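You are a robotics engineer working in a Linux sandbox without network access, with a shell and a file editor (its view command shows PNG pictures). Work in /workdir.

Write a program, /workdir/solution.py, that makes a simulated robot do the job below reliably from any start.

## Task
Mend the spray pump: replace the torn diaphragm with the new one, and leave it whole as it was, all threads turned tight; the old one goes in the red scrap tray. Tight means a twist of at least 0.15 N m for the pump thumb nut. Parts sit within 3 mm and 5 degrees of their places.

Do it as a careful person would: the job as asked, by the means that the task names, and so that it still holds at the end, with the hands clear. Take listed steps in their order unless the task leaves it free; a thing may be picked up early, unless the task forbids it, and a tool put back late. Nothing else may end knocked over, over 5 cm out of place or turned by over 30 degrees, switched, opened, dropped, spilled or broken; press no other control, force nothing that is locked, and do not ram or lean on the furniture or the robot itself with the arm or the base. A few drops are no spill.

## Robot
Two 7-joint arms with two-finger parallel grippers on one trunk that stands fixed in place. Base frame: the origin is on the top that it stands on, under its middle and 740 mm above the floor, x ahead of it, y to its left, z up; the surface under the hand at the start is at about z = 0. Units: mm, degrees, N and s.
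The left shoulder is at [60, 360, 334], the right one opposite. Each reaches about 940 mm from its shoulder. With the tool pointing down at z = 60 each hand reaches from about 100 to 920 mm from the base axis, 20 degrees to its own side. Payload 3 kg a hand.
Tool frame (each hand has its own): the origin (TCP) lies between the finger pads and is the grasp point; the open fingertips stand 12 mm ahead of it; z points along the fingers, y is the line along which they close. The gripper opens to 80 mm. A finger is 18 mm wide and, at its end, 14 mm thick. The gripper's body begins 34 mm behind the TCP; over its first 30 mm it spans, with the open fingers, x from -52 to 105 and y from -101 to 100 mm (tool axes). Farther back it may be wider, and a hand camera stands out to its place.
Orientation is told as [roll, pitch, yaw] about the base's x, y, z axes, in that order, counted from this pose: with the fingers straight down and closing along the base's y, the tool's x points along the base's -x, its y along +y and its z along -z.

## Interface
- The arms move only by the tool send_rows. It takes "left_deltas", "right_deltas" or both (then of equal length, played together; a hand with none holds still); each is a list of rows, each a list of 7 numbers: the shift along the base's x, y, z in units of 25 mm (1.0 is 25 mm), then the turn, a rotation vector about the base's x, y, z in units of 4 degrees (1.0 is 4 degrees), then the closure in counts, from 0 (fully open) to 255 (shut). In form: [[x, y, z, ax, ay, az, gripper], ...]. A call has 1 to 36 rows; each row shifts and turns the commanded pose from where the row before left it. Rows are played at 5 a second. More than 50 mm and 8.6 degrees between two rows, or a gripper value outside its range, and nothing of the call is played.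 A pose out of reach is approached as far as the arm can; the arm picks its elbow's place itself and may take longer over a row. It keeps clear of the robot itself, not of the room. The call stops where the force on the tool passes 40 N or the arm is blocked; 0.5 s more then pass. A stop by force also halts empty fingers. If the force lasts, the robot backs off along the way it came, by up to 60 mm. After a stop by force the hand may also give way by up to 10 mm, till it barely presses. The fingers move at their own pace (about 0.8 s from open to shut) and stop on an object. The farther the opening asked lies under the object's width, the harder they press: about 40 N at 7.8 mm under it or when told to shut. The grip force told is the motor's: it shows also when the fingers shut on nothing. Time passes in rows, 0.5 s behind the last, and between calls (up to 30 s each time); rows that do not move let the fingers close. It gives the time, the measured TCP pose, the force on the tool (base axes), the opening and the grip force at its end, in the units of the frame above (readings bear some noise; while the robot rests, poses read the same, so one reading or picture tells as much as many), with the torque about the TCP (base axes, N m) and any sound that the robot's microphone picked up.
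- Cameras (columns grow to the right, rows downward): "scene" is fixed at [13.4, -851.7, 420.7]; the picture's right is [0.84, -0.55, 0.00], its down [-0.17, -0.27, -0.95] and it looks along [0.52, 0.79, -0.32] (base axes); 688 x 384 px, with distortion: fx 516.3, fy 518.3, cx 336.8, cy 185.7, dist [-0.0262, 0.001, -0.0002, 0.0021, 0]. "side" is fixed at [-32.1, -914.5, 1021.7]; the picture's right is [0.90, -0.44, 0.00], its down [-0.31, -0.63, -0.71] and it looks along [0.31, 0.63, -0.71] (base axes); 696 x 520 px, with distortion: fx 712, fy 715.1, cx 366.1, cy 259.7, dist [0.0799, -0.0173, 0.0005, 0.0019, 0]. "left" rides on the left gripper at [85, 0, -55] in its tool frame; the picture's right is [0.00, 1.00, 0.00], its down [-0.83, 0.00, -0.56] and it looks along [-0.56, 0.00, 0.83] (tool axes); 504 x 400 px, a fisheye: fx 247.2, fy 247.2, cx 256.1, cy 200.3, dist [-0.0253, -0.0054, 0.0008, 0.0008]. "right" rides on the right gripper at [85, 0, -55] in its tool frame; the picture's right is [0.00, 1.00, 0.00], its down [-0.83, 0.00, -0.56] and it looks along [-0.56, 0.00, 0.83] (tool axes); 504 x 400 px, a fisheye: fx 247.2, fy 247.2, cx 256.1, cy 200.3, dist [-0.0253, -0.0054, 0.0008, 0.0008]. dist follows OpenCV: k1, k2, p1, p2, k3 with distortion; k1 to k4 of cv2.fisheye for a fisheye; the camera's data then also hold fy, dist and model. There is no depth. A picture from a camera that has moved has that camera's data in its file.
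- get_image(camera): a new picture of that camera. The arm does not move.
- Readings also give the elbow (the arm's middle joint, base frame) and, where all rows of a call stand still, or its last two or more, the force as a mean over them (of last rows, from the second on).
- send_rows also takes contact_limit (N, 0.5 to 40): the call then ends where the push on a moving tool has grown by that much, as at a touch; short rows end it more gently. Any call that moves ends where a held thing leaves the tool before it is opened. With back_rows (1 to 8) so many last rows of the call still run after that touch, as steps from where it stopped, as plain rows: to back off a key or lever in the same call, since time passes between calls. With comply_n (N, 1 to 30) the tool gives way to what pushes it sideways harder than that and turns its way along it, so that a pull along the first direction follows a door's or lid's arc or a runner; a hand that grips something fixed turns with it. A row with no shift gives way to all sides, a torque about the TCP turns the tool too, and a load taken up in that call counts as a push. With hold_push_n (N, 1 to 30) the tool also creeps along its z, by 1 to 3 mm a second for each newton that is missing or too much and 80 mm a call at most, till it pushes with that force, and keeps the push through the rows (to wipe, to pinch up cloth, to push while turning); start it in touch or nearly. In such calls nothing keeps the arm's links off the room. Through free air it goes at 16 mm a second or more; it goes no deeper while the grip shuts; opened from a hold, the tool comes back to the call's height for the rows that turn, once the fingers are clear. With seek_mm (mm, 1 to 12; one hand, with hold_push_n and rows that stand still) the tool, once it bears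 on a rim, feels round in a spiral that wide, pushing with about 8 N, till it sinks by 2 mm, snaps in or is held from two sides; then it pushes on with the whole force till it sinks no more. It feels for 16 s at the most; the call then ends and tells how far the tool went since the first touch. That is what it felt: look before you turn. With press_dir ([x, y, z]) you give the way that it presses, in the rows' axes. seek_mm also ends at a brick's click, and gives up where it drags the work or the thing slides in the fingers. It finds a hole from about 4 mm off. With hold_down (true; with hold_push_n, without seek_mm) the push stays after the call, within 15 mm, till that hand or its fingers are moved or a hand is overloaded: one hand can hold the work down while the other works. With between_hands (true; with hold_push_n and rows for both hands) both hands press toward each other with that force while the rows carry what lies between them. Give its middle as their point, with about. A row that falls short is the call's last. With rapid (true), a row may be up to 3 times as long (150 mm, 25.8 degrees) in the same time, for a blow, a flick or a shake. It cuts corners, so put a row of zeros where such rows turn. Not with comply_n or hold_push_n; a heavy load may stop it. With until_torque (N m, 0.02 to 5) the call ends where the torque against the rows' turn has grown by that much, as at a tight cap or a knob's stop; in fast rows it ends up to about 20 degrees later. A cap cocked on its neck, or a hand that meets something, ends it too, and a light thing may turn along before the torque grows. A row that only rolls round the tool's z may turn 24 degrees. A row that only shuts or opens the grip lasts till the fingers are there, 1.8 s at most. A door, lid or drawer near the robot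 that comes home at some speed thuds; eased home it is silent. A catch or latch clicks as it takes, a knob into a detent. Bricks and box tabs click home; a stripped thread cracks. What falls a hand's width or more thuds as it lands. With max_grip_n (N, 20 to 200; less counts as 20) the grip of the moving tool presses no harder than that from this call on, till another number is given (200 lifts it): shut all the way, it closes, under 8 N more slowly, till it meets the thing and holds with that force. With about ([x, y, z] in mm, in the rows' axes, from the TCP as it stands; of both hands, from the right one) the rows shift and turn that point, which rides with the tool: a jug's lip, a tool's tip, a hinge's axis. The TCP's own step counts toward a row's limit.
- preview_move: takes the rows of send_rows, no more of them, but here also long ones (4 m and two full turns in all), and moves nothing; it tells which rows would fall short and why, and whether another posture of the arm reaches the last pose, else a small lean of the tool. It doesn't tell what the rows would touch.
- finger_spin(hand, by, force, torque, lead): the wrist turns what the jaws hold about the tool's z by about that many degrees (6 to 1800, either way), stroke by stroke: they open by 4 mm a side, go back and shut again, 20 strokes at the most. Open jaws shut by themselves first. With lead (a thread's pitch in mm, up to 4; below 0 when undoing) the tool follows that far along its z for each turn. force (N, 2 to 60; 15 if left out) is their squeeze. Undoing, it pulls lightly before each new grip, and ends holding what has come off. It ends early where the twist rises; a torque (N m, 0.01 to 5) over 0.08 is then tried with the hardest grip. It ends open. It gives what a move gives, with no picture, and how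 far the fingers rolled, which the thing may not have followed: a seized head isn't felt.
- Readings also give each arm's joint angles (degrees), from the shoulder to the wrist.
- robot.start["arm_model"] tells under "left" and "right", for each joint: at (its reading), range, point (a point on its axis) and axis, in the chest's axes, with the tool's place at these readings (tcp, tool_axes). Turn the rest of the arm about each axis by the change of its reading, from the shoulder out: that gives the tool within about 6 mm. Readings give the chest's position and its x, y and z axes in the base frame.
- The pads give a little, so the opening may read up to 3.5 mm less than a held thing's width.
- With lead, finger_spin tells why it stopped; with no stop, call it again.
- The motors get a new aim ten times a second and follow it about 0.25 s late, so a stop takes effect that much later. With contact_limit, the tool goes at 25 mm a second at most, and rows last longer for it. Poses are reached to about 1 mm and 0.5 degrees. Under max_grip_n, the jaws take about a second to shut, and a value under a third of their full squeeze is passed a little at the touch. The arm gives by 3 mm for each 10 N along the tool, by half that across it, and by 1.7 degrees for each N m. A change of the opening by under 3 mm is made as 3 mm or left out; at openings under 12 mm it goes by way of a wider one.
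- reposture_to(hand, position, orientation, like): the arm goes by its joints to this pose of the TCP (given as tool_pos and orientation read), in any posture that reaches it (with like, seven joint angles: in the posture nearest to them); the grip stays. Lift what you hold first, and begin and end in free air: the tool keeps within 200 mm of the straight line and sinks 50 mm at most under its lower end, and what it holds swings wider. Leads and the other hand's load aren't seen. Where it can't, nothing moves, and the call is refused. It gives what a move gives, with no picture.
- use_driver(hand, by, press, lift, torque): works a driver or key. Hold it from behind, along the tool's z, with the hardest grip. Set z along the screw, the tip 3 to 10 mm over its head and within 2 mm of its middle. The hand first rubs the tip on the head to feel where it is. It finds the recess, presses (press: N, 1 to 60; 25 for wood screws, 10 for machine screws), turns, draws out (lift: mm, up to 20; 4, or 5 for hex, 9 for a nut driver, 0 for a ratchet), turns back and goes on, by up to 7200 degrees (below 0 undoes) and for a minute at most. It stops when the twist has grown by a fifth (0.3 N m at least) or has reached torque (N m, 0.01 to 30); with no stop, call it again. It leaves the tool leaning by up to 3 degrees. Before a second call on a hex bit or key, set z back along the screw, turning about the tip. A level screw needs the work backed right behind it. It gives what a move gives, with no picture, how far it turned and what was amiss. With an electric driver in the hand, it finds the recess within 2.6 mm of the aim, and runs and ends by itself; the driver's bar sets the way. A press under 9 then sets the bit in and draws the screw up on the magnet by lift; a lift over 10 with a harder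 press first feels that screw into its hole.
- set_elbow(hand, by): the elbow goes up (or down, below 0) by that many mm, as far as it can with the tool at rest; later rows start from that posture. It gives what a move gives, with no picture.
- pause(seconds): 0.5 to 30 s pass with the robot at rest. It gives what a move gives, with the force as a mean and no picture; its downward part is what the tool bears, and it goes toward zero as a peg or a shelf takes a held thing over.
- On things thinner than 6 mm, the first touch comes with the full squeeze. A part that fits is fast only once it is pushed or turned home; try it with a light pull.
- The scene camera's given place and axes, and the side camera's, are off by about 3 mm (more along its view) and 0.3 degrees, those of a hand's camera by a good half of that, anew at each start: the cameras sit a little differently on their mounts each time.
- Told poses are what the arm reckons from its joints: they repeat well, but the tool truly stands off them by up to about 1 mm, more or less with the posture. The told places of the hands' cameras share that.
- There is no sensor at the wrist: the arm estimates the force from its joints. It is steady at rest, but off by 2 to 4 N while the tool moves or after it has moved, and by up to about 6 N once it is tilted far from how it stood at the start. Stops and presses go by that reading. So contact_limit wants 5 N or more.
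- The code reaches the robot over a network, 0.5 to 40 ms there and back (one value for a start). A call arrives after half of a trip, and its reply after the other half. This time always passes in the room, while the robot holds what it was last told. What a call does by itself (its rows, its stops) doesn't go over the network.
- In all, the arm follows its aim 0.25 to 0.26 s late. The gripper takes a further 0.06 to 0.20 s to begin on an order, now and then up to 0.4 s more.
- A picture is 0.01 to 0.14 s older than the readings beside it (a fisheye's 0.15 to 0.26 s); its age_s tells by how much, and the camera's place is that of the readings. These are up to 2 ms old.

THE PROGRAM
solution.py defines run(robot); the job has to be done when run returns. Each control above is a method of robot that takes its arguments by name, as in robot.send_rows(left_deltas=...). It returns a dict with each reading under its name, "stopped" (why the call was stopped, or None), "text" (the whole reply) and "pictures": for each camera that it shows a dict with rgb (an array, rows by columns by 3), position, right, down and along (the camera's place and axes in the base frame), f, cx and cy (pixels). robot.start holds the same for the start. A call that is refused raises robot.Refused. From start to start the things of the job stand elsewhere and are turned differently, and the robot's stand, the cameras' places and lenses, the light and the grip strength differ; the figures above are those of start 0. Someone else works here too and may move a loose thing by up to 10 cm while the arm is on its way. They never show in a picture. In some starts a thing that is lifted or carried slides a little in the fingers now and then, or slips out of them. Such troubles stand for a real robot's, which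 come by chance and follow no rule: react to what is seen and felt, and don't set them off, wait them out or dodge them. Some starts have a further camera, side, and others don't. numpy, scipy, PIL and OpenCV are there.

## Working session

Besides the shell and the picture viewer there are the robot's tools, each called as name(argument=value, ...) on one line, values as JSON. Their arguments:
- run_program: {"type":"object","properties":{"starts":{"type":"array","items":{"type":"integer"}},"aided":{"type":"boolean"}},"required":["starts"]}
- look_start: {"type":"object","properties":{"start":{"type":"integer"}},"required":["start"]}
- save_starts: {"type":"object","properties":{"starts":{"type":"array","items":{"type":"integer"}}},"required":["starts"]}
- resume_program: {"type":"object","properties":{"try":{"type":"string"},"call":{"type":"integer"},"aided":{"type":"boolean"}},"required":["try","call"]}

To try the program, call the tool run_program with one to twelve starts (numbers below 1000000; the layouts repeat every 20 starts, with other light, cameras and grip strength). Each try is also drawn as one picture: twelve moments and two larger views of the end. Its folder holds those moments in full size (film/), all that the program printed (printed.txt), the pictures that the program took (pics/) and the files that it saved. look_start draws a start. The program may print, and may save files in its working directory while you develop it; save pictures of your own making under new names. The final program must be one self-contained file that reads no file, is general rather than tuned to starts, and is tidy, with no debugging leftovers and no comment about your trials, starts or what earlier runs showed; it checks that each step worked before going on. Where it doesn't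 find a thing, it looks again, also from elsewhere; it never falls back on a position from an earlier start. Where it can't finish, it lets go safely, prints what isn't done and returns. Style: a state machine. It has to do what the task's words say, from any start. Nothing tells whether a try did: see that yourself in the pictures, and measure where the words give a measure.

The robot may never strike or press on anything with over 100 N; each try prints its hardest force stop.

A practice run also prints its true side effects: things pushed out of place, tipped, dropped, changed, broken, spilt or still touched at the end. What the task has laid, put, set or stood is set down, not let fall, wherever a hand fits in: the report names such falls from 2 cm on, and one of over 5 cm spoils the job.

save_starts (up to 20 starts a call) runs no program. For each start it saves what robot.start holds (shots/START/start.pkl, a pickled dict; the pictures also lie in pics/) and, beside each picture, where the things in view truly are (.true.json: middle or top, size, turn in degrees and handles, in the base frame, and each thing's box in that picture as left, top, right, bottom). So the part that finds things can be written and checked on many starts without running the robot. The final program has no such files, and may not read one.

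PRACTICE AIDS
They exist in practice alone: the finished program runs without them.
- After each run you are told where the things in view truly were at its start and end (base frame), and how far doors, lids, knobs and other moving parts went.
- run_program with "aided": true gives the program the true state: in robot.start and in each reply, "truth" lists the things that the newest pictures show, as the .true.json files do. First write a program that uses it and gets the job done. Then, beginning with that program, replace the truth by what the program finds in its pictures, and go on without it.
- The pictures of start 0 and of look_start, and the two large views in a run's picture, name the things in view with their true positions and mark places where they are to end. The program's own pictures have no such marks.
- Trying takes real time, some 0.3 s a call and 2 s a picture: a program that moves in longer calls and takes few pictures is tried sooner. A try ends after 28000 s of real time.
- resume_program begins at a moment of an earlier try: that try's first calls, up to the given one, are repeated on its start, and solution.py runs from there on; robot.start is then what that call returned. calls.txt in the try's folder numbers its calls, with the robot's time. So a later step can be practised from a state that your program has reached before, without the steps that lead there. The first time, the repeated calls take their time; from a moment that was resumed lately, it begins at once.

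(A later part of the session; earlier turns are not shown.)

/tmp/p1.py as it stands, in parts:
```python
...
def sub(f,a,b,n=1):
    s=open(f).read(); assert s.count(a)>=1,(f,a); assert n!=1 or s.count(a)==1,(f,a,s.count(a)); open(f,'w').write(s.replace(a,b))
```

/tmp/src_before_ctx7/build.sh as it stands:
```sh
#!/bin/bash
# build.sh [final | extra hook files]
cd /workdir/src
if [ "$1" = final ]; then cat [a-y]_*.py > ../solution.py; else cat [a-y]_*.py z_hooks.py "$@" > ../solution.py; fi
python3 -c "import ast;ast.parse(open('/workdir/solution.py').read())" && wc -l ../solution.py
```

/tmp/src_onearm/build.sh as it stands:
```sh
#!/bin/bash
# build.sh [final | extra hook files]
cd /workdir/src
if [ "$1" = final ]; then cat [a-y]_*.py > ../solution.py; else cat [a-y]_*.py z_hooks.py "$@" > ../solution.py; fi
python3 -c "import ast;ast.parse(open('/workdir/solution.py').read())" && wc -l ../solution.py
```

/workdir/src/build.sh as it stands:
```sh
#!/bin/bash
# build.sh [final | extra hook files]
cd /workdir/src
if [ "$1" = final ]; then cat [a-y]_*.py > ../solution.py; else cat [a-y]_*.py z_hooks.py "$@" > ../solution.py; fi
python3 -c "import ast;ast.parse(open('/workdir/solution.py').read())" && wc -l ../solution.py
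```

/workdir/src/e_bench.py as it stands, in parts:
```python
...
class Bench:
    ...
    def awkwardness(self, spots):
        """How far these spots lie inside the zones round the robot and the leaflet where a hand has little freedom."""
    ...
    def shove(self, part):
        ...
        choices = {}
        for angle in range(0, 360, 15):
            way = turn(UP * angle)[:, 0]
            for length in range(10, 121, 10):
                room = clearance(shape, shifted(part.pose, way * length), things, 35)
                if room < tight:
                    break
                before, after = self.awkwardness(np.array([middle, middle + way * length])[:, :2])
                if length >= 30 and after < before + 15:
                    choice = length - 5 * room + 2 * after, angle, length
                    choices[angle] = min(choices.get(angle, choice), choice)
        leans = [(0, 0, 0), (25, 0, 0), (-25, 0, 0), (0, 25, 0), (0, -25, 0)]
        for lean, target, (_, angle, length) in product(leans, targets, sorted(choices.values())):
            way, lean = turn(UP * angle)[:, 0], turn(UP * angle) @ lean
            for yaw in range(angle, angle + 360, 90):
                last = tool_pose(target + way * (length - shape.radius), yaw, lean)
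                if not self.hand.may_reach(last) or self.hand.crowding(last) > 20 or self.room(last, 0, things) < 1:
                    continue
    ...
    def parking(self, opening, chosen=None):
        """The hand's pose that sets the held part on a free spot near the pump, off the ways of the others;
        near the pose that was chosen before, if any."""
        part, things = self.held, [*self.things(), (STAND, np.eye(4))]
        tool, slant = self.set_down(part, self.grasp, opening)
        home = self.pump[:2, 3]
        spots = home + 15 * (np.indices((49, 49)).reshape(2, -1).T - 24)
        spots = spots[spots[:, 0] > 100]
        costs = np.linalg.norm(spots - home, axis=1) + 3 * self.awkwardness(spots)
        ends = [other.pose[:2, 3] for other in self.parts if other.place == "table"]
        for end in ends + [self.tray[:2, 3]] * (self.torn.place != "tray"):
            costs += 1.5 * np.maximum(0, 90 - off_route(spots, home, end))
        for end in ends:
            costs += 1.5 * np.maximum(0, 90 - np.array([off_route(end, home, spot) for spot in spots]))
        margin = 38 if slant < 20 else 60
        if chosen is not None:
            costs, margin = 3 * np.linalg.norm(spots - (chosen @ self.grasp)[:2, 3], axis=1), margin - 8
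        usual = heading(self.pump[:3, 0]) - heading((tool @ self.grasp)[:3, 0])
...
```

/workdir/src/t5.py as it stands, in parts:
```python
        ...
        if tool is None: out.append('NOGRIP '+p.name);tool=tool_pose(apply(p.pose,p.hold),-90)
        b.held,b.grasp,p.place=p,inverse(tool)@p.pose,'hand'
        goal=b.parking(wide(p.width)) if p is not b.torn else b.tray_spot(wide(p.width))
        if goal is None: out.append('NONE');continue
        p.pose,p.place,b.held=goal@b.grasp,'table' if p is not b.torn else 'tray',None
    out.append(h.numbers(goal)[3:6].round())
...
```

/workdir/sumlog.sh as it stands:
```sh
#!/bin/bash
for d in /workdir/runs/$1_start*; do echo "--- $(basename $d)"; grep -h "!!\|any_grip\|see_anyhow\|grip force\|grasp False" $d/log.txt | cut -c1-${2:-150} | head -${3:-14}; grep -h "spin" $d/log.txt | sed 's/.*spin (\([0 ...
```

resume_program(try="036_start48", call=246)

```text
start 48: the program ran to its end; ended at 351 s after 10 calls; force stops 0; side effects: none; picture: runs/038_start48/film.png
truly, at the start (base frame, mm): new diaphragm middle [246.0, -440.0, 7.0], turned -169.0 degrees; valve plate middle [330.0, -200.0, 51.0], turned -90.0 degrees; pump head middle [337.0, -200.0, 67.0], turned -90.0 degrees; pump thumb nut middle [330.0, -162.0, 76.0], turned -90.0 degrees; pump thumb nut middle [330.0, -238.0, 76.0], turned -90.0 degrees; torn diaphragm middle [330.0, -200.0, 48.0], turned -90.0 degrees; red scrap tray top [350.0, 180.0, 4.0], turned -90.0 degrees; pump leaflet middle [545.0, -218.0, 133.0], turned -98.0 degrees
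truly, at the end (base frame, mm): new diaphragm middle [246.0, -440.0, 7.0], turned -169.0 degrees; valve plate middle [585.0, 144.0, 6.0], turned -90.0 degrees; pump head middle [481.0, 160.0, 10.0], turned -90.0 degrees; pump thumb nut middle [285.0, -80.0, 14.0], turned 61.0 degrees; pump thumb nut middle [225.0, -171.0, 14.0], turned 90.0 degrees; torn diaphragm middle [350.0, 180.0, 11.0], turned -90.0 degrees; red scrap tray top [350.0, 180.0, 4.0], turned -90.0 degrees; pump leaflet middle [545.0, -218.0, 133.0], turned -98.0 degrees; scrap tray middle [350.0, 180.0, 11.0], turned -90.0 degrees
```

```bash
cut -c1-330 /workdir/runs/038_start48/log.txt | head -40
```

```text
  336.5 None
  336.5 PV [ 243.1 -440.7   21.   -20.3   14.6    0.  -125.7] h 102 4 every row is in reach
  336.5   any_grip (array([ 243.1, -440.7,   21. ,  -20.3,   14.6,    0. , -125.7]), 14.6, 'slant', 0)
  336.5 Grip(tool=array([[   0.5,    0.8,   -0.2,  243.1],
       [   0.7,   -0.6,   -0.3, -440.7],
       [  -0.4,   -0. ,   -0.9,   21. ],
       [   0. ,    0. ,    0. ,    1. ]]), width=14.6, usual=False)
  349.9 None
  349.9 PV [ 243.  -439.5   21.    19.4   15.8   -0.   -50.7] h 99 4 every row is in reach
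  349.9   any_grip (array([ 243. , -439.5,   21. ,   19.4,   15.8,   -0. ,  -50.7]), 14.6, 'slant', 0)
  349.9 Grip(tool=array([[  -0.6,    0.8,   -0.3,  243. ],
       [   0.7,    0.6,    0.3, -439.5],
       [   0.4,    0. ,   -0.9,   21. ],
       [   0. ,    0. ,    0. ,    1. ]]), width=14.6, usual=False)
  349.9 None
  349.9 PV [ 176.4 -466.3   21.    33.8    9.1   -0.   -75. ] h 101 5 right hand would fall short: row 2, 3, 4, 5 (row 2: the arm would meet the robot's body; short by 13.0 mm and 2.0 degrees; another posture of the arm reaches the last pose)
  349.9 PV [ 176.7 -466.2   21.    30.3   17.5   -0.   -60. ] h 101 5 right hand would fall short: row 3, 4, 5 (row 3: the arm would meet the robot's body; short by 252.0 mm and 34.0 degrees; another posture of the arm reaches the last pose)
  349.9 PV [ 176.  -467.5   20.8   40.     0.    -0.   -90. ] h 95 5 right hand would fall short: row 2, 3, 4, 5 (row 2: joint 2, 4 at its end (1 is at the shoulder); short by 39.0 mm and 7.0 degrees; another posture of the arm reaches the last pose)
  349.9 PV [ 177.  -466.    21.    24.7   24.7   -0.   -45. ] h 100 4 every row is in reach
  349.9   any_grip (array([ 177. , -466. ,   21. ,   24.7,   24.7,   -0. ,  -45. ]), 14.6, 'slant', 0)
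  349.9 Grip(tool=array([[  -0.6,    0.7,   -0.4,  177. ],
       [   0.6,    0.7,    0.4, -466. ],
       [   0.6,    0. ,   -0.8,   21. ],
       [   0. ,    0. ,    0. ,    1. ]]), width=14.6, usual=False)
```

View /workdir/v/m.png

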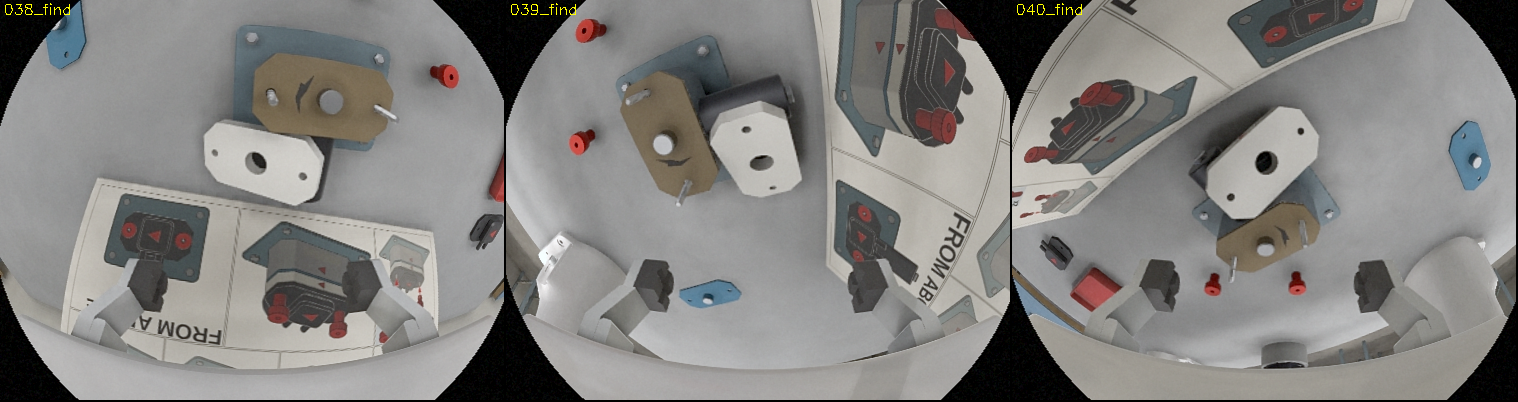

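```bash
cd /workdir/src; cat > /tmp/e5.py <<'EOF'
exec(open('/tmp/p1.py').read())
sub('e_bench.py', '''        costs = np.linalg.norm(spots - home, axis=1) + 3 * self.awkwardness(spots)
''', '''        passage = np.max([self.awkwardness(home + share * (spots - home)) for share in (0, 0.25, 0.5, 0.75)], 0)
        costs = np.linalg.norm(spots - home, axis=1) + 3 * self.awkwardness(spots) + 4 * passage
''')
sub('e_bench.py', '''                if length >= 30 and after < before + 15:
''', '''                if length >= 30 and after < before + 15 + 50 * (part.snags // 3):
''')
EOF
python3 /tmp/e5.py; sed -i "s/out.append('NONE')/out.append('NONE '+p.name)/; s/        p.pose,p.place,b.held=goal@b.grasp/        out.append(round(b.route(shifted(goal,UP*25))[1][2,3]-(tool[2,3]+STUD_TOP+6-p.pose[2,3])))\n        p.pose,p.place,b.held=goal@b.grasp/; s/        b.held,b.grasp,p.place=p,inverse(tool)@p.pose,'hand'/        b.held,b.grasp,p.place=p,inverse(tool)@p.pose,'hand';h.aim=h.numbers(shifted(tool,UP*(STUD_TOP+6-p.pose[2,3])));h.reading=dict(h.reading,left_opening=p.width)/" t5.py; sed -i 's/b.route(shifted(goal,UP\*25))\[1\]/b.route(shifted(goal,UP*25))[0]/' t5.py; python3 t5.py 2>&1 | cut -c1-150
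```

```text
0 [5, 17, 4, 4, 2, 1, array([ 0., -0.,  0.]), 'yyyyy'] 1.5s
1 [5, 0, 5, 3, 0, 1, array([ 0., -0.,  0.]), 'yyyyy'] 2.0s
2 [5, 10, 3, 0, 4, 1, array([ 0., -0.,  0.]), 'yyyyy'] 1.2s
3 [5, 0, 4, 0, 4, 1, array([10., 15., -0.]), 'yyyyy'] 5.9s
4 [5, 0, 3, 17, 2, 1, array([ 0., -0.,  0.]), 'yyyyy'] 2.3s
5 [5, 0, 0, 4, 0, 1, array([ 0., -0.,  0.]), 'yyyyy'] 1.6s
6 [5, 0, 3, 3, 0, 1, array([ 0., -0.,  0.]), 'yyyyy'] 1.8s
7 [5, 0, 0, 0, 0, 1, array([ 7., 17., -0.]), 'yyyyy'] 3.0s
8 [5, 0, 3, 0, 2, 1, array([ 0., -0.,  0.]), 'Nyyyy', array([ 245., -441.,   21.,  -18.,   18.,    0., -135.])] 1.5s
9 [5, 0, 0, 0, 2, 1, array([ 7., 17., -0.]), 'yyyyy'] 2.2s
10 [5, 17, 4, 4, 2, 1, array([ 0., -0.,  0.]), 'yyyyy'] 1.0s
11 [5, 0, 3, 3, 0, 1, array([10., 15., -0.]), 'yyyyy'] 1.4s
12 [5, 0, 0, 0, 2, 1, array([ 7., 17., -0.]), 'Nyyyy', array([ 207., -278.,   19.,   -8.,   13.,    0., -150.])] 2.9s
13 [5, 0, 3, 40, 2, 1, array([ 0., -0.,  0.]), 'Nyyyy', array([ 164., -236.,   21.,    0.,   25.,   -0., -180.])] 1.9s
14 [5, 0, 3, 0, 89, 1, array([ 7., 17., -0.]), 'yyyyy'] 3.2s
15 [5, 0, 0, 2, 2, 1, array([ 7., 17., -0.]), 'yyyyy'] 2.5s
16 [5, 0, 4, 0, 2, 1, array([ 0., -0.,  0.]), 'yyyyy'] 3.0s
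17 [5, 0, 4, 2, 2, 1, array([ 0., -0.,  0.]), 'yyyyy'] 2.3s
18 [5, 3, 3, 2, 0, 1, array([ 7., 17., -0.]), 'yyyyy'] 1.8s
19 [5, 0, 0, 2, 4, 1, array([ 1., 12., -0.]), 'yyyyy'] 1.1s
```

View /workdir/v/m.png

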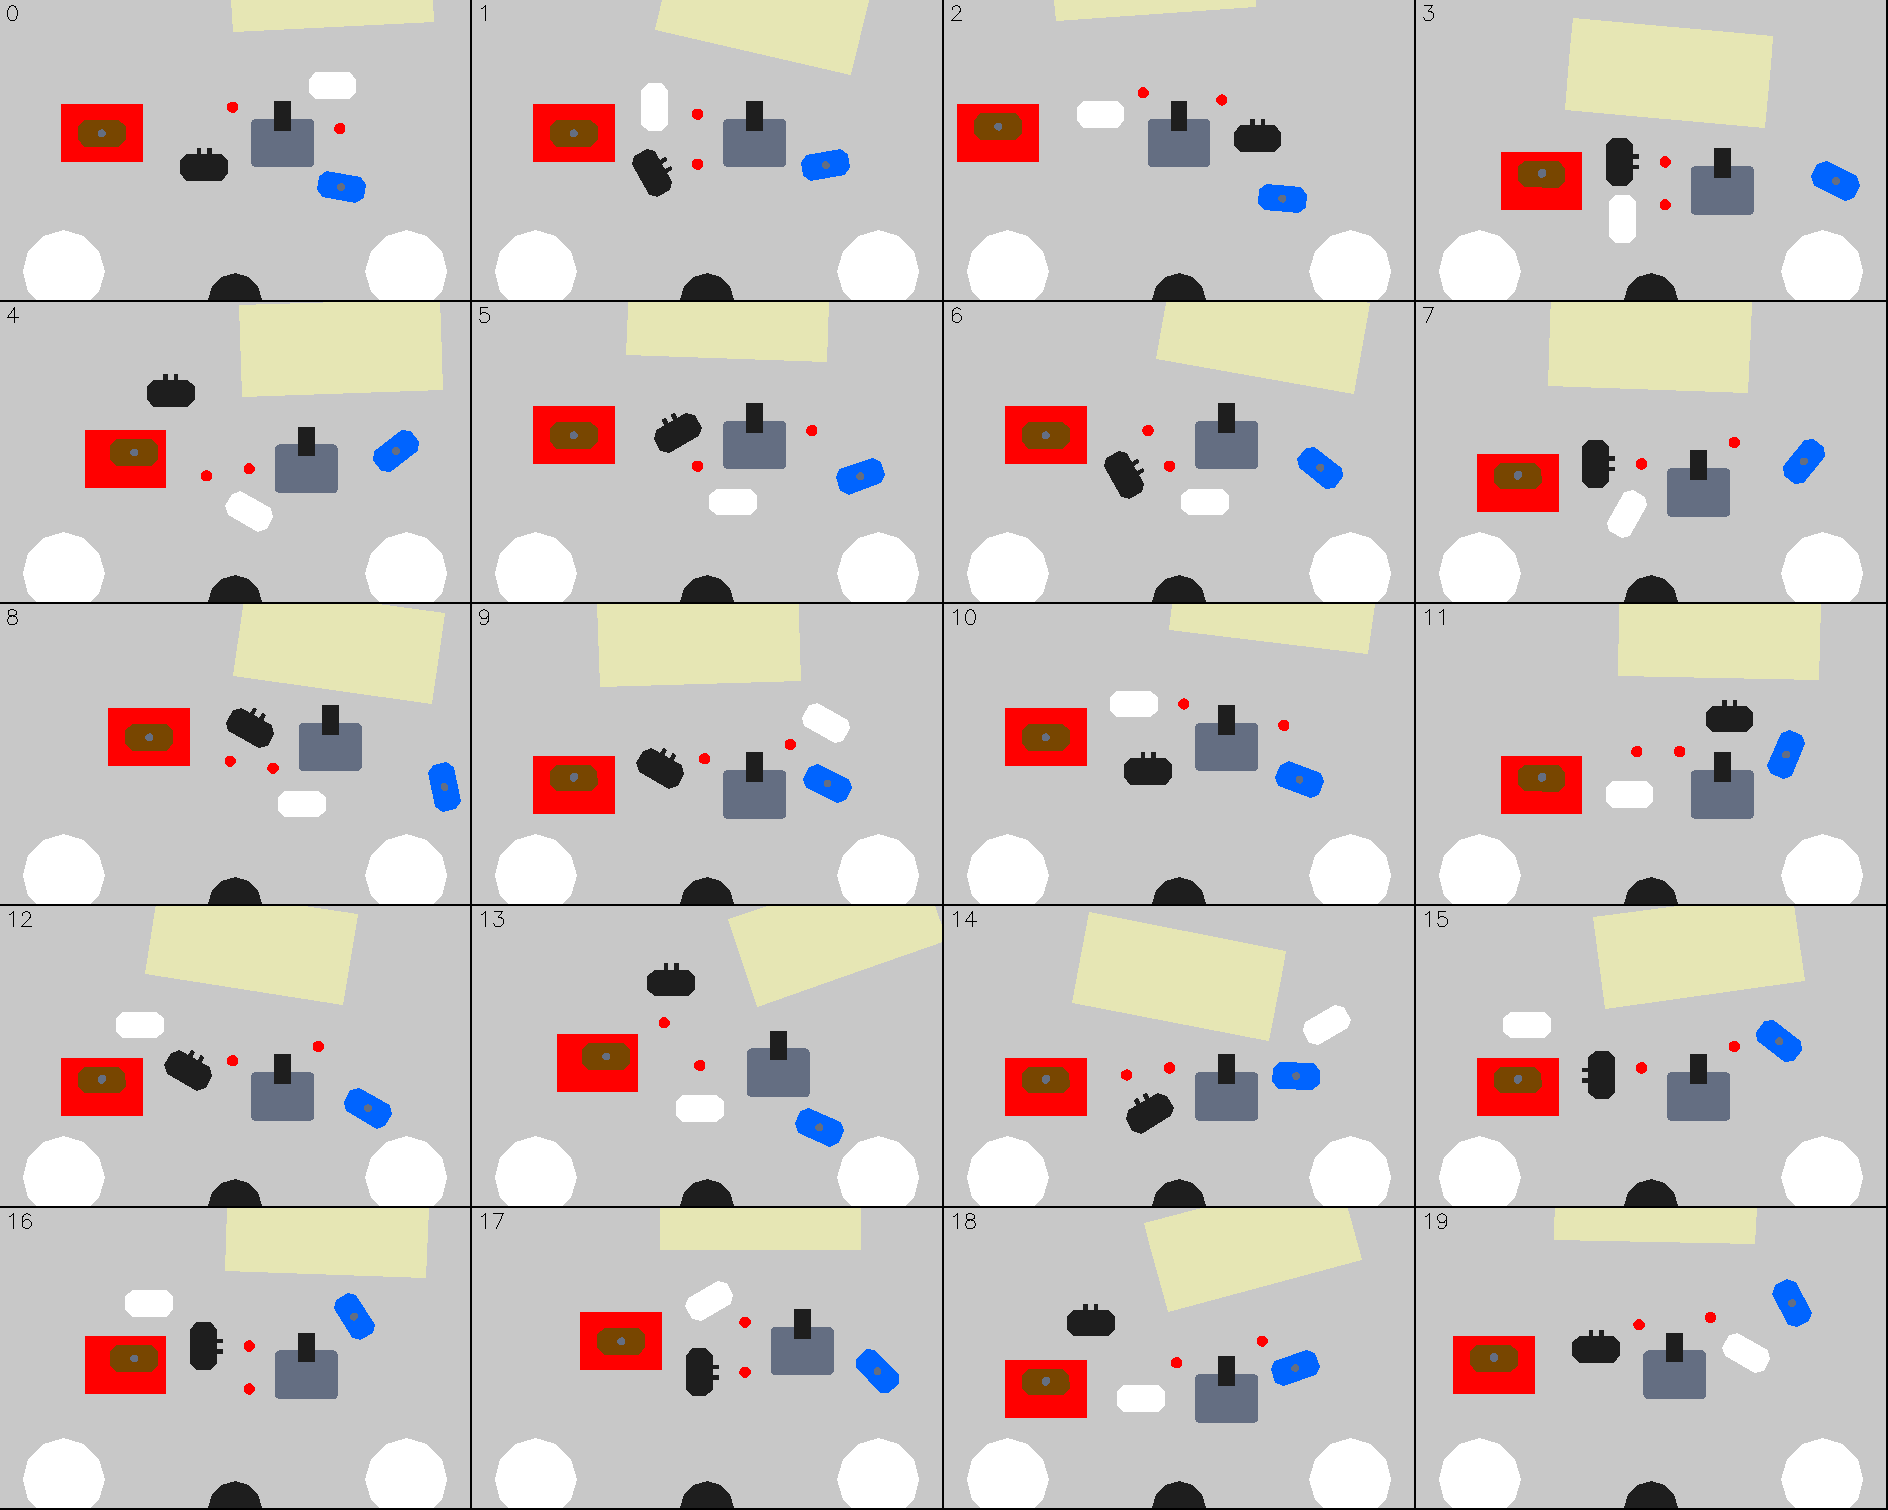

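```bash
cd /workdir/src; ./build.sh
```

```text
1902 ../solution.py
```

run_program(starts=[48,68,88,40,44,46,47,49,50,51,55,56], aided=true)

```text
start 48: the program ran to its end; ended at 1018 s after 736 calls; force stops 0; side effects: none; picture: runs/039_start48/film.png
truly, at the start (base frame, mm): new diaphragm middle [246.0, -440.0, 7.0], turned -169.0 degrees; valve plate middle [330.0, -200.0, 51.0], turned -90.0 degrees; pump head middle [337.0, -200.0, 67.0], turned -90.0 degrees; pump thumb nut middle [330.0, -162.0, 76.0], turned -90.0 degrees; pump thumb nut middle [330.0, -238.0, 76.0], turned -90.0 degrees; torn diaphragm middle [330.0, -200.0, 48.0], turned -90.0 degrees; red scrap tray top [350.0, 180.0, 4.0], turned -90.0 degrees; pump leaflet middle [545.0, -218.0, 133.0], turned -98.0 degrees
truly, at the end (base frame, mm): new diaphragm middle [330.0, -200.0, 48.0], turned 90.0 degrees; valve plate middle [330.0, -201.0, 51.0], turned -90.0 degrees; pump head middle [337.0, -201.0, 67.0], turned -90.0 degrees; pump thumb nut middle [330.0, -162.0, 76.0], turned -150.0 degrees; pump thumb nut middle [330.0, -238.0, 76.0], turned 115.0 degrees; torn diaphragm middle [350.0, 180.0, 11.0], turned -90.0 degrees; red scrap tray top [350.0, 180.0, 4.0], turned -90.0 degrees; pump leaflet middle [545.0, -218.0, 133.0], turned -98.0 degrees
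unscrew, inlet thumb nut: it slipped out of the fingers 
unscrew, outlet thumb nut: it slipped out of the fingers 
screw_on, inlet thumb nut: it was moved as the hand came 
The pump is mended and the torn diaphragm lies in the tray.

start 68: the program ran to its end; ended at 783 s after 609 calls; force stops 0; side effects: none; picture: runs/039_start68/film.png
truly, at the start (base frame, mm): new diaphragm middle [246.0, -440.0, 7.0], turned -169.0 degrees; valve plate middle [330.0, -200.0, 51.0], turned -90.0 degrees; pump head middle [337.0, -200.0, 67.0], turned -90.0 degrees; pump thumb nut middle [330.0, -162.0, 76.0], turned -90.0 degrees; pump thumb nut middle [330.0, -238.0, 76.0], turned -90.0 degrees; torn diaphragm middle [330.0, -200.0, 48.0], turned -90.0 degrees; red scrap tray top [350.0, 180.0, 4.0], turned -90.0 degrees; pump leaflet middle [545.0, -218.0, 133.0], turned -98.0 degrees; scrap tray middle [350.0, 180.0, 11.0], turned -90.0 degrees
truly, at the end (base frame, mm): new diaphragm middle [330.0, -200.0, 48.0], turned 90.0 degrees; valve plate middle [330.0, -201.0, 51.0], turned -90.0 degrees; pump head middle [337.0, -201.0, 67.0], turned -90.0 degrees; pump thumb nut middle [330.0, -162.0, 76.0], turned 109.0 degrees; pump thumb nut middle [330.0, -238.0, 76.0], turned 96.0 degrees; torn diaphragm middle [351.0, 180.0, 11.0], turned -90.0 degrees; red scrap tray top [350.0, 180.0, 4.0], turned -90.0 degrees; pump leaflet middle [545.0, -218.0, 133.0], turned -98.0 degrees
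The pump is mended and the torn diaphragm lies in the tray.

start 88: the program ran to its end; ended at 821 s after 609 calls; force stops 0; side effects: none; picture: runs/039_start88/film.png
truly, at the start (base frame, mm): new diaphragm middle [246.0, -440.0, 7.0], turned -169.0 degrees; valve plate middle [330.0, -200.0, 51.0], turned -90.0 degrees; pump head middle [337.0, -200.0, 67.0], turned -90.0 degrees; pump thumb nut middle [330.0, -162.0, 76.0], turned -90.0 degrees; pump thumb nut middle [330.0, -238.0, 76.0], turned -90.0 degrees; torn diaphragm middle [330.0, -200.0, 48.0], turned -90.0 degrees; red scrap tray top [350.0, 180.0, 4.0], turned -90.0 degrees; pump leaflet middle [545.0, -218.0, 133.0], turned -98.0 degrees; scrap tray middle [350.0, 180.0, 11.0], turned -90.0 degrees
truly, at the end (base frame, mm): new diaphragm middle [329.0, -201.0, 48.0], turned 90.0 degrees; valve plate middle [330.0, -201.0, 51.0], turned -90.0 degrees; pump head middle [336.0, -201.0, 67.0], turned -90.0 degrees; pump thumb nut middle [330.0, -162.0, 76.0], turned 120.0 degrees; pump thumb nut middle [330.0, -238.0, 76.0], turned 91.0 degrees; torn diaphragm middle [352.0, 180.0, 11.0], turned -90.0 degrees; red scrap tray top [351.0, 180.0, 4.0], turned -90.0 degrees; pump leaflet middle [545.0, -218.0, 133.0], turned -98.0 degrees
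The pump is mended and the torn diaphragm lies in the tray.

start 40: the program ran to its end; ended at 1053 s after 719 calls; force stops 0; side effects: none; picture: runs/039_start40/film.png
truly, at the start (base frame, mm): new diaphragm middle [237.0, -223.0, 7.0], turned -100.0 degrees; valve plate middle [330.0, -100.0, 51.0], turned -90.0 degrees; pump head middle [337.0, -100.0, 67.0], turned -90.0 degrees; pump thumb nut middle [330.0, -62.0, 76.0], turned -90.0 degrees; pump thumb nut middle [330.0, -138.0, 76.0], turned -90.0 degrees; torn diaphragm middle [330.0, -100.0, 48.0], turned -90.0 degrees; red scrap tray top [350.0, 280.0, 4.0], turned -90.0 degrees; pump leaflet middle [670.0, -202.0, 133.0], turned -87.0 degrees; scrap tray middle [350.0, 280.0, 11.0], turned -90.0 degrees
truly, at the end (base frame, mm): new diaphragm middle [330.0, -100.0, 48.0], turned -90.0 degrees; valve plate middle [330.0, -100.0, 51.0], turned -90.0 degrees; pump head middle [337.0, -101.0, 67.0], turned -90.0 degrees; pump thumb nut middle [330.0, -62.0, 76.0], turned -102.0 degrees; pump thumb nut middle [330.0, -138.0, 76.0], turned 95.0 degrees; torn diaphragm middle [350.0, 280.0, 11.0], turned -90.0 degrees; red scrap tray top [350.0, 280.0, 4.0], turned -90.0 degrees; pump leaflet middle [670.0, -202.0, 133.0], turned -87.0 degrees
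fit, pump head: it slipped out of the fingers 
screw_on, inlet thumb nut: it is not where it was 
The pump is mended and the torn diaphragm lies in the tray.

start 44: the program ran to its end; ended at 810 s after 588 calls; force stops 0; side effects: none; picture: runs/039_start44/film.png
truly, at the start (base frame, mm): new diaphragm middle [317.0, -338.0, 7.0], turned 128.0 degrees; valve plate middle [280.0, -150.0, 51.0], turned -90.0 degrees; pump head middle [287.0, -150.0, 67.0], turned -90.0 degrees; pump thumb nut middle [280.0, -112.0, 76.0], turned -90.0 degrees; pump thumb nut middle [280.0, -188.0, 76.0], turned -90.0 degrees; torn diaphragm middle [280.0, -150.0, 48.0], turned -90.0 degrees; red scrap tray top [300.0, 230.0, 4.0], turned -90.0 degrees; pump leaflet middle [535.0, -222.0, 133.0], turned -88.0 degrees
truly, at the end (base frame, mm): new diaphragm middle [281.0, -150.0, 48.0], turned 90.0 degrees; valve plate middle [280.0, -151.0, 51.0], turned -90.0 degrees; pump head middle [287.0, -151.0, 67.0], turned -90.0 degrees; pump thumb nut middle [280.0, -112.0, 76.0], turned 97.0 degrees; pump thumb nut middle [280.0, -188.0, 76.0], turned 159.0 degrees; torn diaphragm middle [314.0, 211.0, 11.0], turned -90.0 degrees; red scrap tray top [300.0, 230.0, 4.0], turned -90.0 degrees; pump leaflet middle [535.0, -222.0, 133.0], turned -88.0 degrees
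screw_on, outlet thumb nut: it is not where it was 
The pump is mended and the torn diaphragm lies in the tray.

start 46: the program ran to its end; ended at 780 s after 527 calls; force stops 0; side effects: none; picture: runs/039_start46/film.png
truly, at the start (base frame, mm): new diaphragm middle [282.0, -297.0, 7.0], turned 52.0 degrees; valve plate middle [330.0, -100.0, 51.0], turned -90.0 degrees; pump head middle [337.0, -100.0, 67.0], turned -90.0 degrees; pump thumb nut middle [330.0, -62.0, 76.0], turned -90.0 degrees; pump thumb nut middle [330.0, -138.0, 76.0], turned -90.0 degrees; torn diaphragm middle [330.0, -100.0, 48.0], turned -90.0 degrees; red scrap tray top [350.0, 280.0, 4.0], turned -90.0 degrees; pump leaflet middle [569.0, -177.0, 133.0], turned -100.0 degrees
truly, at the end (base frame, mm): new diaphragm middle [330.0, -101.0, 48.0], turned 90.0 degrees; valve plate middle [330.0, -101.0, 51.0], turned -90.0 degrees; pump head middle [336.0, -100.0, 67.0], turned -90.0 degrees; pump thumb nut middle [330.0, -62.0, 76.0], turned -132.0 degrees; pump thumb nut middle [330.0, -138.0, 76.0], turned 125.0 degrees; torn diaphragm middle [350.0, 281.0, 11.0], turned -90.0 degrees; red scrap tray top [350.0, 280.0, 4.0], turned -90.0 degrees; pump leaflet middle [569.0, -177.0, 133.0], turned -100.0 degrees
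The pump is mended and the torn diaphragm lies in the tray.

start 47: the program ran to its end; ended at 808 s after 526 calls; force stops 0; side effects: none; picture: runs/039_start47/film.png
truly, at the start (base frame, mm): new diaphragm middle [295.0, -321.0, 7.0], turned 141.0 degrees; valve plate middle [230.0, -100.0, 51.0], turned -90.0 degrees; pump head middle [237.0, -100.0, 67.0], turned -90.0 degrees; pump thumb nut middle [230.0, -62.0, 76.0], turned -90.0 degrees; pump thumb nut middle [230.0, -138.0, 76.0], turned -90.0 degrees; torn diaphragm middle [230.0, -100.0, 48.0], turned -90.0 degrees; red scrap tray top [250.0, 280.0, 4.0], turned -90.0 degrees; pump leaflet middle [543.0, 3.0, 133.0], turned -92.0 degrees
truly, at the end (base frame, mm): new diaphragm middle [230.0, -100.0, 48.0], turned 90.0 degrees; valve plate middle [230.0, -101.0, 51.0], turned -90.0 degrees; pump head middle [237.0, -101.0, 67.0], turned -90.0 degrees; pump thumb nut middle [230.0, -62.0, 76.0], turned 89.0 degrees; pump thumb nut middle [230.0, -138.0, 76.0], turned -3.0 degrees; torn diaphragm middle [264.0, 280.0, 11.0], turned -89.0 degrees; red scrap tray top [251.0, 279.0, 4.0], turned -90.0 degrees; pump leaflet middle [543.0, 3.0, 133.0], turned -92.0 degrees
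The pump is mended and the torn diaphragm lies in the tray.

start 49: the program ran to its end; ended at 853 s after 546 calls; force stops 0; side effects: none; picture: runs/039_start49/film.png
truly, at the start (base frame, mm): new diaphragm middle [253.0, -253.0, 7.0], turned 64.0 degrees; valve plate middle [230.0, -100.0, 51.0], turned -90.0 degrees; pump head middle [237.0, -100.0, 67.0], turned -90.0 degrees; pump thumb nut middle [230.0, -62.0, 76.0], turned -90.0 degrees; pump thumb nut middle [230.0, -138.0, 76.0], turned -90.0 degrees; torn diaphragm middle [230.0, -100.0, 48.0], turned -90.0 degrees; red scrap tray top [250.0, 280.0, 4.0], turned -90.0 degrees; pump leaflet middle [559.0, 17.0, 133.0], turned -88.0 degrees
truly, at the end (base frame, mm): new diaphragm middle [230.0, -100.0, 48.0], turned 90.0 degrees; valve plate middle [230.0, -101.0, 51.0], turned -90.0 degrees; pump head middle [236.0, -100.0, 67.0], turned -90.0 degrees; pump thumb nut middle [230.0, -62.0, 76.0], turned 93.0 degrees; pump thumb nut middle [230.0, -138.0, 76.0], turned -2.0 degrees; torn diaphragm middle [264.0, 279.0, 11.0], turned -89.0 degrees; red scrap tray top [251.0, 279.0, 4.0], turned -90.0 degrees; pump leaflet middle [559.0, 17.0, 133.0], turned -88.0 degrees
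The pump is mended and the torn diaphragm lies in the tray.

start 50: the program ran to its end; ended at 816 s after 562 calls; force stops 0; side effects: none; picture: runs/039_start50/film.png
truly, at the start (base frame, mm): new diaphragm middle [261.0, -253.0, 7.0], turned 69.0 degrees; valve plate middle [330.0, -100.0, 51.0], turned -90.0 degrees; pump head middle [337.0, -100.0, 67.0], turned -90.0 degrees; pump thumb nut middle [330.0, -62.0, 76.0], turned -90.0 degrees; pump thumb nut middle [330.0, -138.0, 76.0], turned -90.0 degrees; torn diaphragm middle [330.0, -100.0, 48.0], turned -90.0 degrees; red scrap tray top [350.0, 280.0, 4.0], turned -90.0 degrees; pump leaflet middle [646.0, -200.0, 133.0], turned -97.0 degrees
truly, at the end (base frame, mm): new diaphragm middle [330.0, -100.0, 48.0], turned 90.0 degrees; valve plate middle [330.0, -100.0, 51.0], turned -90.0 degrees; pump head middle [337.0, -100.0, 67.0], turned -90.0 degrees; pump thumb nut middle [330.0, -62.0, 76.0], turned -139.0 degrees; pump thumb nut middle [330.0, -138.0, 76.0], turned 105.0 degrees; torn diaphragm middle [350.0, 280.0, 11.0], turned -90.0 degrees; red scrap tray top [350.0, 280.0, 4.0], turned -90.0 degrees; pump leaflet middle [646.0, -200.0, 133.0], turned -97.0 degrees
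discard, torn diaphragm: the arm stopped: stopped in row 3 (left hand): the arm was blocked (arm near the robot's body); the commanded pose is now the measured one 
The pump is mended and the torn diaphragm lies in the tray.

start 51: the program ran to its end; ended at 762 s after 527 calls; force stops 0; side effects: none; picture: runs/039_start51/film.png
truly, at the start (base frame, mm): new diaphragm middle [314.0, -284.0, 7.0], turned 157.0 degrees; valve plate middle [230.0, -150.0, 51.0], turned -90.0 degrees; pump head middle [237.0, -150.0, 67.0], turned -90.0 degrees; pump thumb nut middle [230.0, -112.0, 76.0], turned -90.0 degrees; pump thumb nut middle [230.0, -188.0, 76.0], turned -90.0 degrees; torn diaphragm middle [230.0, -150.0, 48.0], turned -90.0 degrees; red scrap tray top [250.0, 230.0, 4.0], turned -90.0 degrees; pump leaflet middle [572.0, -144.0, 133.0], turned -91.0 degrees
truly, at the end (base frame, mm): new diaphragm middle [230.0, -150.0, 48.0], turned 90.0 degrees; valve plate middle [230.0, -151.0, 51.0], turned -90.0 degrees; pump head middle [236.0, -151.0, 67.0], turned -90.0 degrees; pump thumb nut middle [230.0, -112.0, 76.0], turned 84.0 degrees; pump thumb nut middle [230.0, -188.0, 76.0], turned -169.0 degrees; torn diaphragm middle [250.0, 229.0, 11.0], turned -90.0 degrees; red scrap tray top [251.0, 228.0, 4.0], turned -90.0 degrees; pump leaflet middle [572.0, -144.0, 133.0], turned -91.0 degrees
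set_aside, valve plate: it slipped out of the fingers 
The pump is mended and the torn diaphragm lies in the tray.

start 55: the program ran to its end; ended at 957 s after 691 calls; force stops 0; side effects: none; picture: runs/039_start55/film.png
truly, at the start (base frame, mm): new diaphragm middle [346.0, -269.0, 7.0], turned -128.0 degrees; valve plate middle [230.0, -100.0, 51.0], turned -90.0 degrees; pump head middle [237.0, -100.0, 67.0], turned -90.0 degrees; pump thumb nut middle [230.0, -62.0, 76.0], turned -90.0 degrees; pump thumb nut middle [230.0, -138.0, 76.0], turned -90.0 degrees; torn diaphragm middle [230.0, -100.0, 48.0], turned -90.0 degrees; red scrap tray top [250.0, 280.0, 4.0], turned -90.0 degrees; pump leaflet middle [539.0, -100.0, 133.0], turned -82.0 degrees
truly, at the end (base frame, mm): new diaphragm middle [230.0, -101.0, 48.0], turned -90.0 degrees; valve plate middle [230.0, -100.0, 51.0], turned -90.0 degrees; pump head middle [237.0, -100.0, 67.0], turned -90.0 degrees; pump thumb nut middle [230.0, -62.0, 76.0], turned 65.0 degrees; pump thumb nut middle [230.0, -138.0, 76.0], turned 22.0 degrees; torn diaphragm middle [264.0, 279.0, 11.0], turned -89.0 degrees; red scrap tray top [251.0, 279.0, 4.0], turned -90.0 degrees; pump leaflet middle [539.0, -100.0, 133.0], turned -82.0 degrees
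fit, valve plate: it slipped out of the fingers 
The pump is mended and the torn diaphragm lies in the tray.

start 56: the program ran to its end; ended at 782 s after 520 calls; force stops 0; side effects: none; picture: runs/039_start56/film.png
truly, at the start (base frame, mm): new diaphragm middle [402.0, -250.0, 7.0], turned -148.0 degrees; valve plate middle [280.0, -150.0, 51.0], turned -90.0 degrees; pump head middle [287.0, -150.0, 67.0], turned -90.0 degrees; pump thumb nut middle [280.0, -112.0, 76.0], turned -90.0 degrees; pump thumb nut middle [280.0, -188.0, 76.0], turned -90.0 degrees; torn diaphragm middle [280.0, -150.0, 48.0], turned -90.0 degrees; red scrap tray top [300.0, 230.0, 4.0], turned -90.0 degrees; pump leaflet middle [588.0, -193.0, 133.0], turned -92.0 degrees
truly, at the end (base frame, mm): new diaphragm middle [280.0, -150.0, 48.0], turned -90.0 degrees; valve plate middle [280.0, -151.0, 51.0], turned -90.0 degrees; pump head middle [286.0, -151.0, 67.0], turned -90.0 degrees; pump thumb nut middle [280.0, -112.0, 76.0], turned 90.0 degrees; pump thumb nut middle [280.0, -188.0, 76.0], turned 97.0 degrees; torn diaphragm middle [315.0, 212.0, 11.0], turned -90.0 degrees; red scrap tray top [300.0, 229.0, 4.0], turned -90.0 degrees; pump leaflet middle [588.0, -193.0, 133.0], turned -92.0 degrees
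The pump is mended and the torn diaphragm lies in the tray.
```

```bash
cd /workdir/runs; sed -n '/== discard/,/== fit/p' 039_start50/log.txt | cut -c1-260; /workdir/sumlog.sh 039 170 8 | grep -v "grip force"
```

```text
  282.9 == discard torn diaphragm pump 
  288.5   #24 see_seated torn diaphragm True ag 0.89 pump [ 0.3 -0.1 -0.1 -0.2 -0.3 -0.1]
  292.5   touch 9 False [ 330.3 -100.4   58.6] short 0.4 F [-1.3, -0.6, 0.8]
  295.8   touch 18 False [ 330.  -100.    95.2] short 0.3 F [0.7, -2.3, 0.2]
  296.8   #25 grasp True ag 0.88 [ 0.1  0.1 16.4] up [  0.3  -0.5 -57.3] yaw 0.2 op 14.7
  296.8   tray_spot [349.  278.1  19.9  -0.2   0.7   0.  -89.5]
  303.4   !! stop stopped in row 3 (left hand): the arm was blocked (arm near the robot's body); the commanded pose is now the measured one [348.2 278.4  74.4] [] [-80.0, 6.9, 85.2, 170.8, -33.4, 11.7, -51.5]
  303.4 !! SETBACK the arm stopped: stopped in row 3 (left hand): the arm was blocked (arm near the robot's body); the commanded pose is now the measured one
  303.4 == regroup torn diaphragm hand 
  305.5   touch 18 False [348.3 278.1 114.5] short 0.3 F [0.0, -1.5, -0.2]
  305.5   parking [210.1 -70.3  16.4   0.3   0.5  -0.  -89.8]
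  313.4   #26 grasp True ag 0.90 [ 0.1  0.1 16.4] up [  0.3  -0.2 -57.3] yaw 0.1 op 14.7
  313.4   parking [210.  -70.2  16.4   0.3   0.2  -0.  -89.9]
  317.4   touch 6 True [209.6 -70.1  16.3] short 3.9 F [-0.3, 0.3, 0.2]
  322.5   #27 see_unmoved torn diaphragm True ag 0.96 table [209.8 -69.8   0.2] yaw -90.0 tilt 0.1
  322.5   !! unwind [-56.6, -23.9, 133.5, 142.5, 40.9, 27.0, -48.3]
  335.2 == discard torn diaphragm table 
  339.6   #28 see_unmoved torn diaphragm True ag 0.99 table [209.7 -69.9   0.3] yaw -89.9 tilt 0.0
  344.3   touch 9 False [209.2 -70.2  16.5] short 0.6 F [0.5, -0.4, 1.7]
  345.3   #29 see_unmoved torn diaphragm True ag 0.89 table [209.7 -69.9   0.3] yaw -89.9 tilt 0.2
  347.8   touch 18 False [209.3 -70.2  42.1] short 0.6 F [-0.2, -0.2, -0.1]
  348.8   #30 grasp True ag 0.84 [ 0.1  0.  16.4] up [  0.3   0.3 -57.3] yaw -0.3 op 14.7
  348.8   tray_spot [348.8 278.1  20.   -0.3  -0.1   0.  -90. ]
  355.9   #31 tray [350.4 280.    0. ] yaw 90.1 tilt 0.0 ag 0.94
  355.9   tray_spot [350.3 279.8  20.4   0.3  -0.3   0.  -90.2]
  357.7   #32 grasp True ag 0.83 [ 0.1  0.  16.5] up [  0.3   0.2 -57.3] yaw -0.3 op 14.7
  357.7   tray_spot [350.3 279.8  20.4   0.3  -0.2   0.  -90.2]
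  363.2   touch 6 True [350.5 279.6  20.5] short 4.1 F [-0.6, -0.5, 0.8]
  368.2   #33 see_unmoved torn diaphragm True ag 0.95 tray [350.5 279.    3.5] yaw -90.1 tilt 0.0
  368.2 == fit new diaphragm table 
--- 039_start40
  410.1   !! stop stopped in row 5 (left hand): the held thing left the tool; the commanded pose is now the measured one [278.2  38.3  38.9] [] [15.3, 20.4, 30.3, 152.7, 
  410.1 !! SETBACK it slipped out of the fingers
  428.3   #44 see_anyhow pump head True ag 0.95 table [278.4  66.9   0.2] yaw -90.5 tilt 0.0
  467.3 !! SETBACK it is not where it was
  482.3   #53 see_anyhow inlet thumb nut True ag 0.30 astray [ 273.1 -198.9    7.9] yaw -38.3 tilt 78.6
  499.8   #58 see_anyhow inlet thumb nut True ag 0.35 astray [ 272.9 -197.9    6.6] yaw -67.8 tilt 75.7
  499.8   any_grip (array([ 283. , -174.5,   24. ,    9.2,   -4. ,    0. , -113.4]), 21, 'slant', 25)
420 '),291 ,269 ,90 '),90 '),90 '),90 '),90 '),11 ,90 '),12 ,
--- 039_start44
  512.9 !! SETBACK it is not where it was
  516.5   !! unwind [-59.8, 15.5, 107.8, 161.2, -33.1, 27.7, -21.6]
  537.8   #52 see_anyhow outlet thumb nut True ag 0.30 astray [191.5 132.6   6. ] yaw 39.4 tilt 76.3
  555.5   #57 see_anyhow outlet thumb nut True ag 0.20 astray [191.7 132.9   6.2] yaw -129.2 tilt 75.2
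  555.5   any_grip (array([ 214.5,  127. ,   17.5,    5. ,   19.4,   -0. , -194.4]), 21, 'slant', 0)
  562.9   any_grip (array([ 215. ,  127.1,   19.1,    5. ,   19.4,   -0. , -194.4]), 21, 'slant', 0)
269 ,303 ,21 ,1 ,
--- 039_start46
277 ,303 ,59 ,1 ,90 '),90 '),2 ,
--- 039_start47
278 ,277 ,90 '),11 ,90 '),90 '),90 '),22 ,
--- 039_start48
  120.5   !! stop stopped in row 16 (left hand): the held thing left the tool; the commanded pose is now the measured one [286.5 -83.9 103.9] [] [20.8, 20.7, 39.4, 136.5,
  120.5 !! SETBACK it slipped out of the fingers
  136.1   #12 see_anyhow inlet thumb nut True ag 0.89 table [291.9 -94.1   0.2] yaw 36.7 tilt 0.0
  225.1 !! SETBACK it slipped out of the fingers
  239.5   #17 see_anyhow outlet thumb nut True ag 0.91 table [300.3  -2.7   0.4] yaw 59.2 tilt 0.0
  337.6   any_grip (array([ 242.9, -441. ,   21. ,  -20.6,   14.2,    0. , -124.7]), 14.6, 'slant', 0)
  346.7   any_grip (array([ 245.7, -439.8,   20.9,  -19.7,   15.3,    0. , -127.3]), 14.6, 'slant', 0)
304 ,304 ,90 '),60 ,2 ,2 ,
--- 039_start49
277 ,278 ,90 '),1 ,90 '),90 '),90 '),62 ,90 '),90 '),90 '),22 ,
--- 039_start50
  303.4   !! stop stopped in row 3 (left hand): the arm was blocked (arm near the robot's body); the commanded pose is now the measured one [348.2 278.4  74.4] [] [-80.0,
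  303.4 !! SETBACK the arm stopped: stopped in row 3 (left hand): the arm was blocked (arm near the robot's body); the commanded pose is now the measured one
  322.5   !! unwind [-56.6, -23.9, 133.5, 142.5, 40.9, 27.0, -48.3]
270 ,269 ,90 '),90 '),11 ,90 '),1 ,
--- 039_start51
  275.1   !! stop stopped in row 4 (left hand): the held thing left the tool; the commanded pose is now the measured one [214.6  43.1  34.4] [] [22.0, 18.7, 29.2, 157.3, 
  275.1 !! SETBACK it slipped out of the fingers
  291.1   #24 see_anyhow valve plate True ag 0.93 table [214.2  42.1   1. ] yaw -89.5 tilt 0.1
277 ,304 ,90 '),11 ,11 ,
--- 039_start55
  377.0   !! unwind [-46.5, -27.3, 119.5, 136.4, 41.1, 37.4, -48.8]
  406.7   !! stop stopped in row 18 (left hand): the held thing left the tool; the commanded pose is now the measured one [248.8 -56.4  95.7] [] [73.6, 12.1, -7.4, 145.4,
  406.7 !! SETBACK it slipped out of the fingers
  420.5   #40 see_anyhow valve plate True ag 0.68 astray [272.8 -16.1   3.9] yaw -59.2 tilt 3.4
  436.5   #43 see_anyhow inlet thumb nut True ag 0.37 astray [290.5  20.    6.4] yaw -164.0 tilt 76.4
  436.5   any_grip (array([271.7, -13.1,  20.5, -13.8,  -6.2,   0. , -59. ]), 54, 'slant', 0)
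  446.0   any_grip (array([271.7, -13. ,  20.1, -13.9,  -6. ,   0. , -59.1]), 54, 'slant', 0)
277 ,304 ,2 ,2 ,
--- 039_start56
276 ,269 ,90 '),90 '),1 ,21 ,
--- 039_start68
  323.6   any_grip (array([ 240.7, -440.6,   20.9,  -17.8,   17.6,    0. , -134.6]), 14.6, 'slant', 0)
  330.4   !! stop out of reach [ 260.  -412.4  102.4] ['the arm would meet the other arm'] [42.9, 69.2, 47.3, 66.9, -27.3, 47.4, -55.0]
  335.9   any_grip (array([ 245.8, -440.3,   20.8,  -19.5,   15.7,    0. , -128.6]), 14.6, 'slant', 0)
  339.7   any_grip (array([ 245.7, -440.5,   20.8,  -18.7,   16.5,    0. , -131.1]), 14.6, 'slant', 0)
270 ,270 ,12 ,22 ,
--- 039_start88
  335.3   any_grip (array([ 244.9, -442. ,   21. ,  -19.4,   15.7,    0. , -129. ]), 14.6, 'slant', 0)
  343.4   any_grip (array([ 245.3, -441.3,   21.4,  -19.4,   15.7,    0. , -128.7]), 14.6, 'slant', 0)
  436.1   !! unwind [-72.5, -41.5, 133.1, 108.4, 39.0, 48.7, -50.3]
303 ,269 ,2 ,22 ,
```

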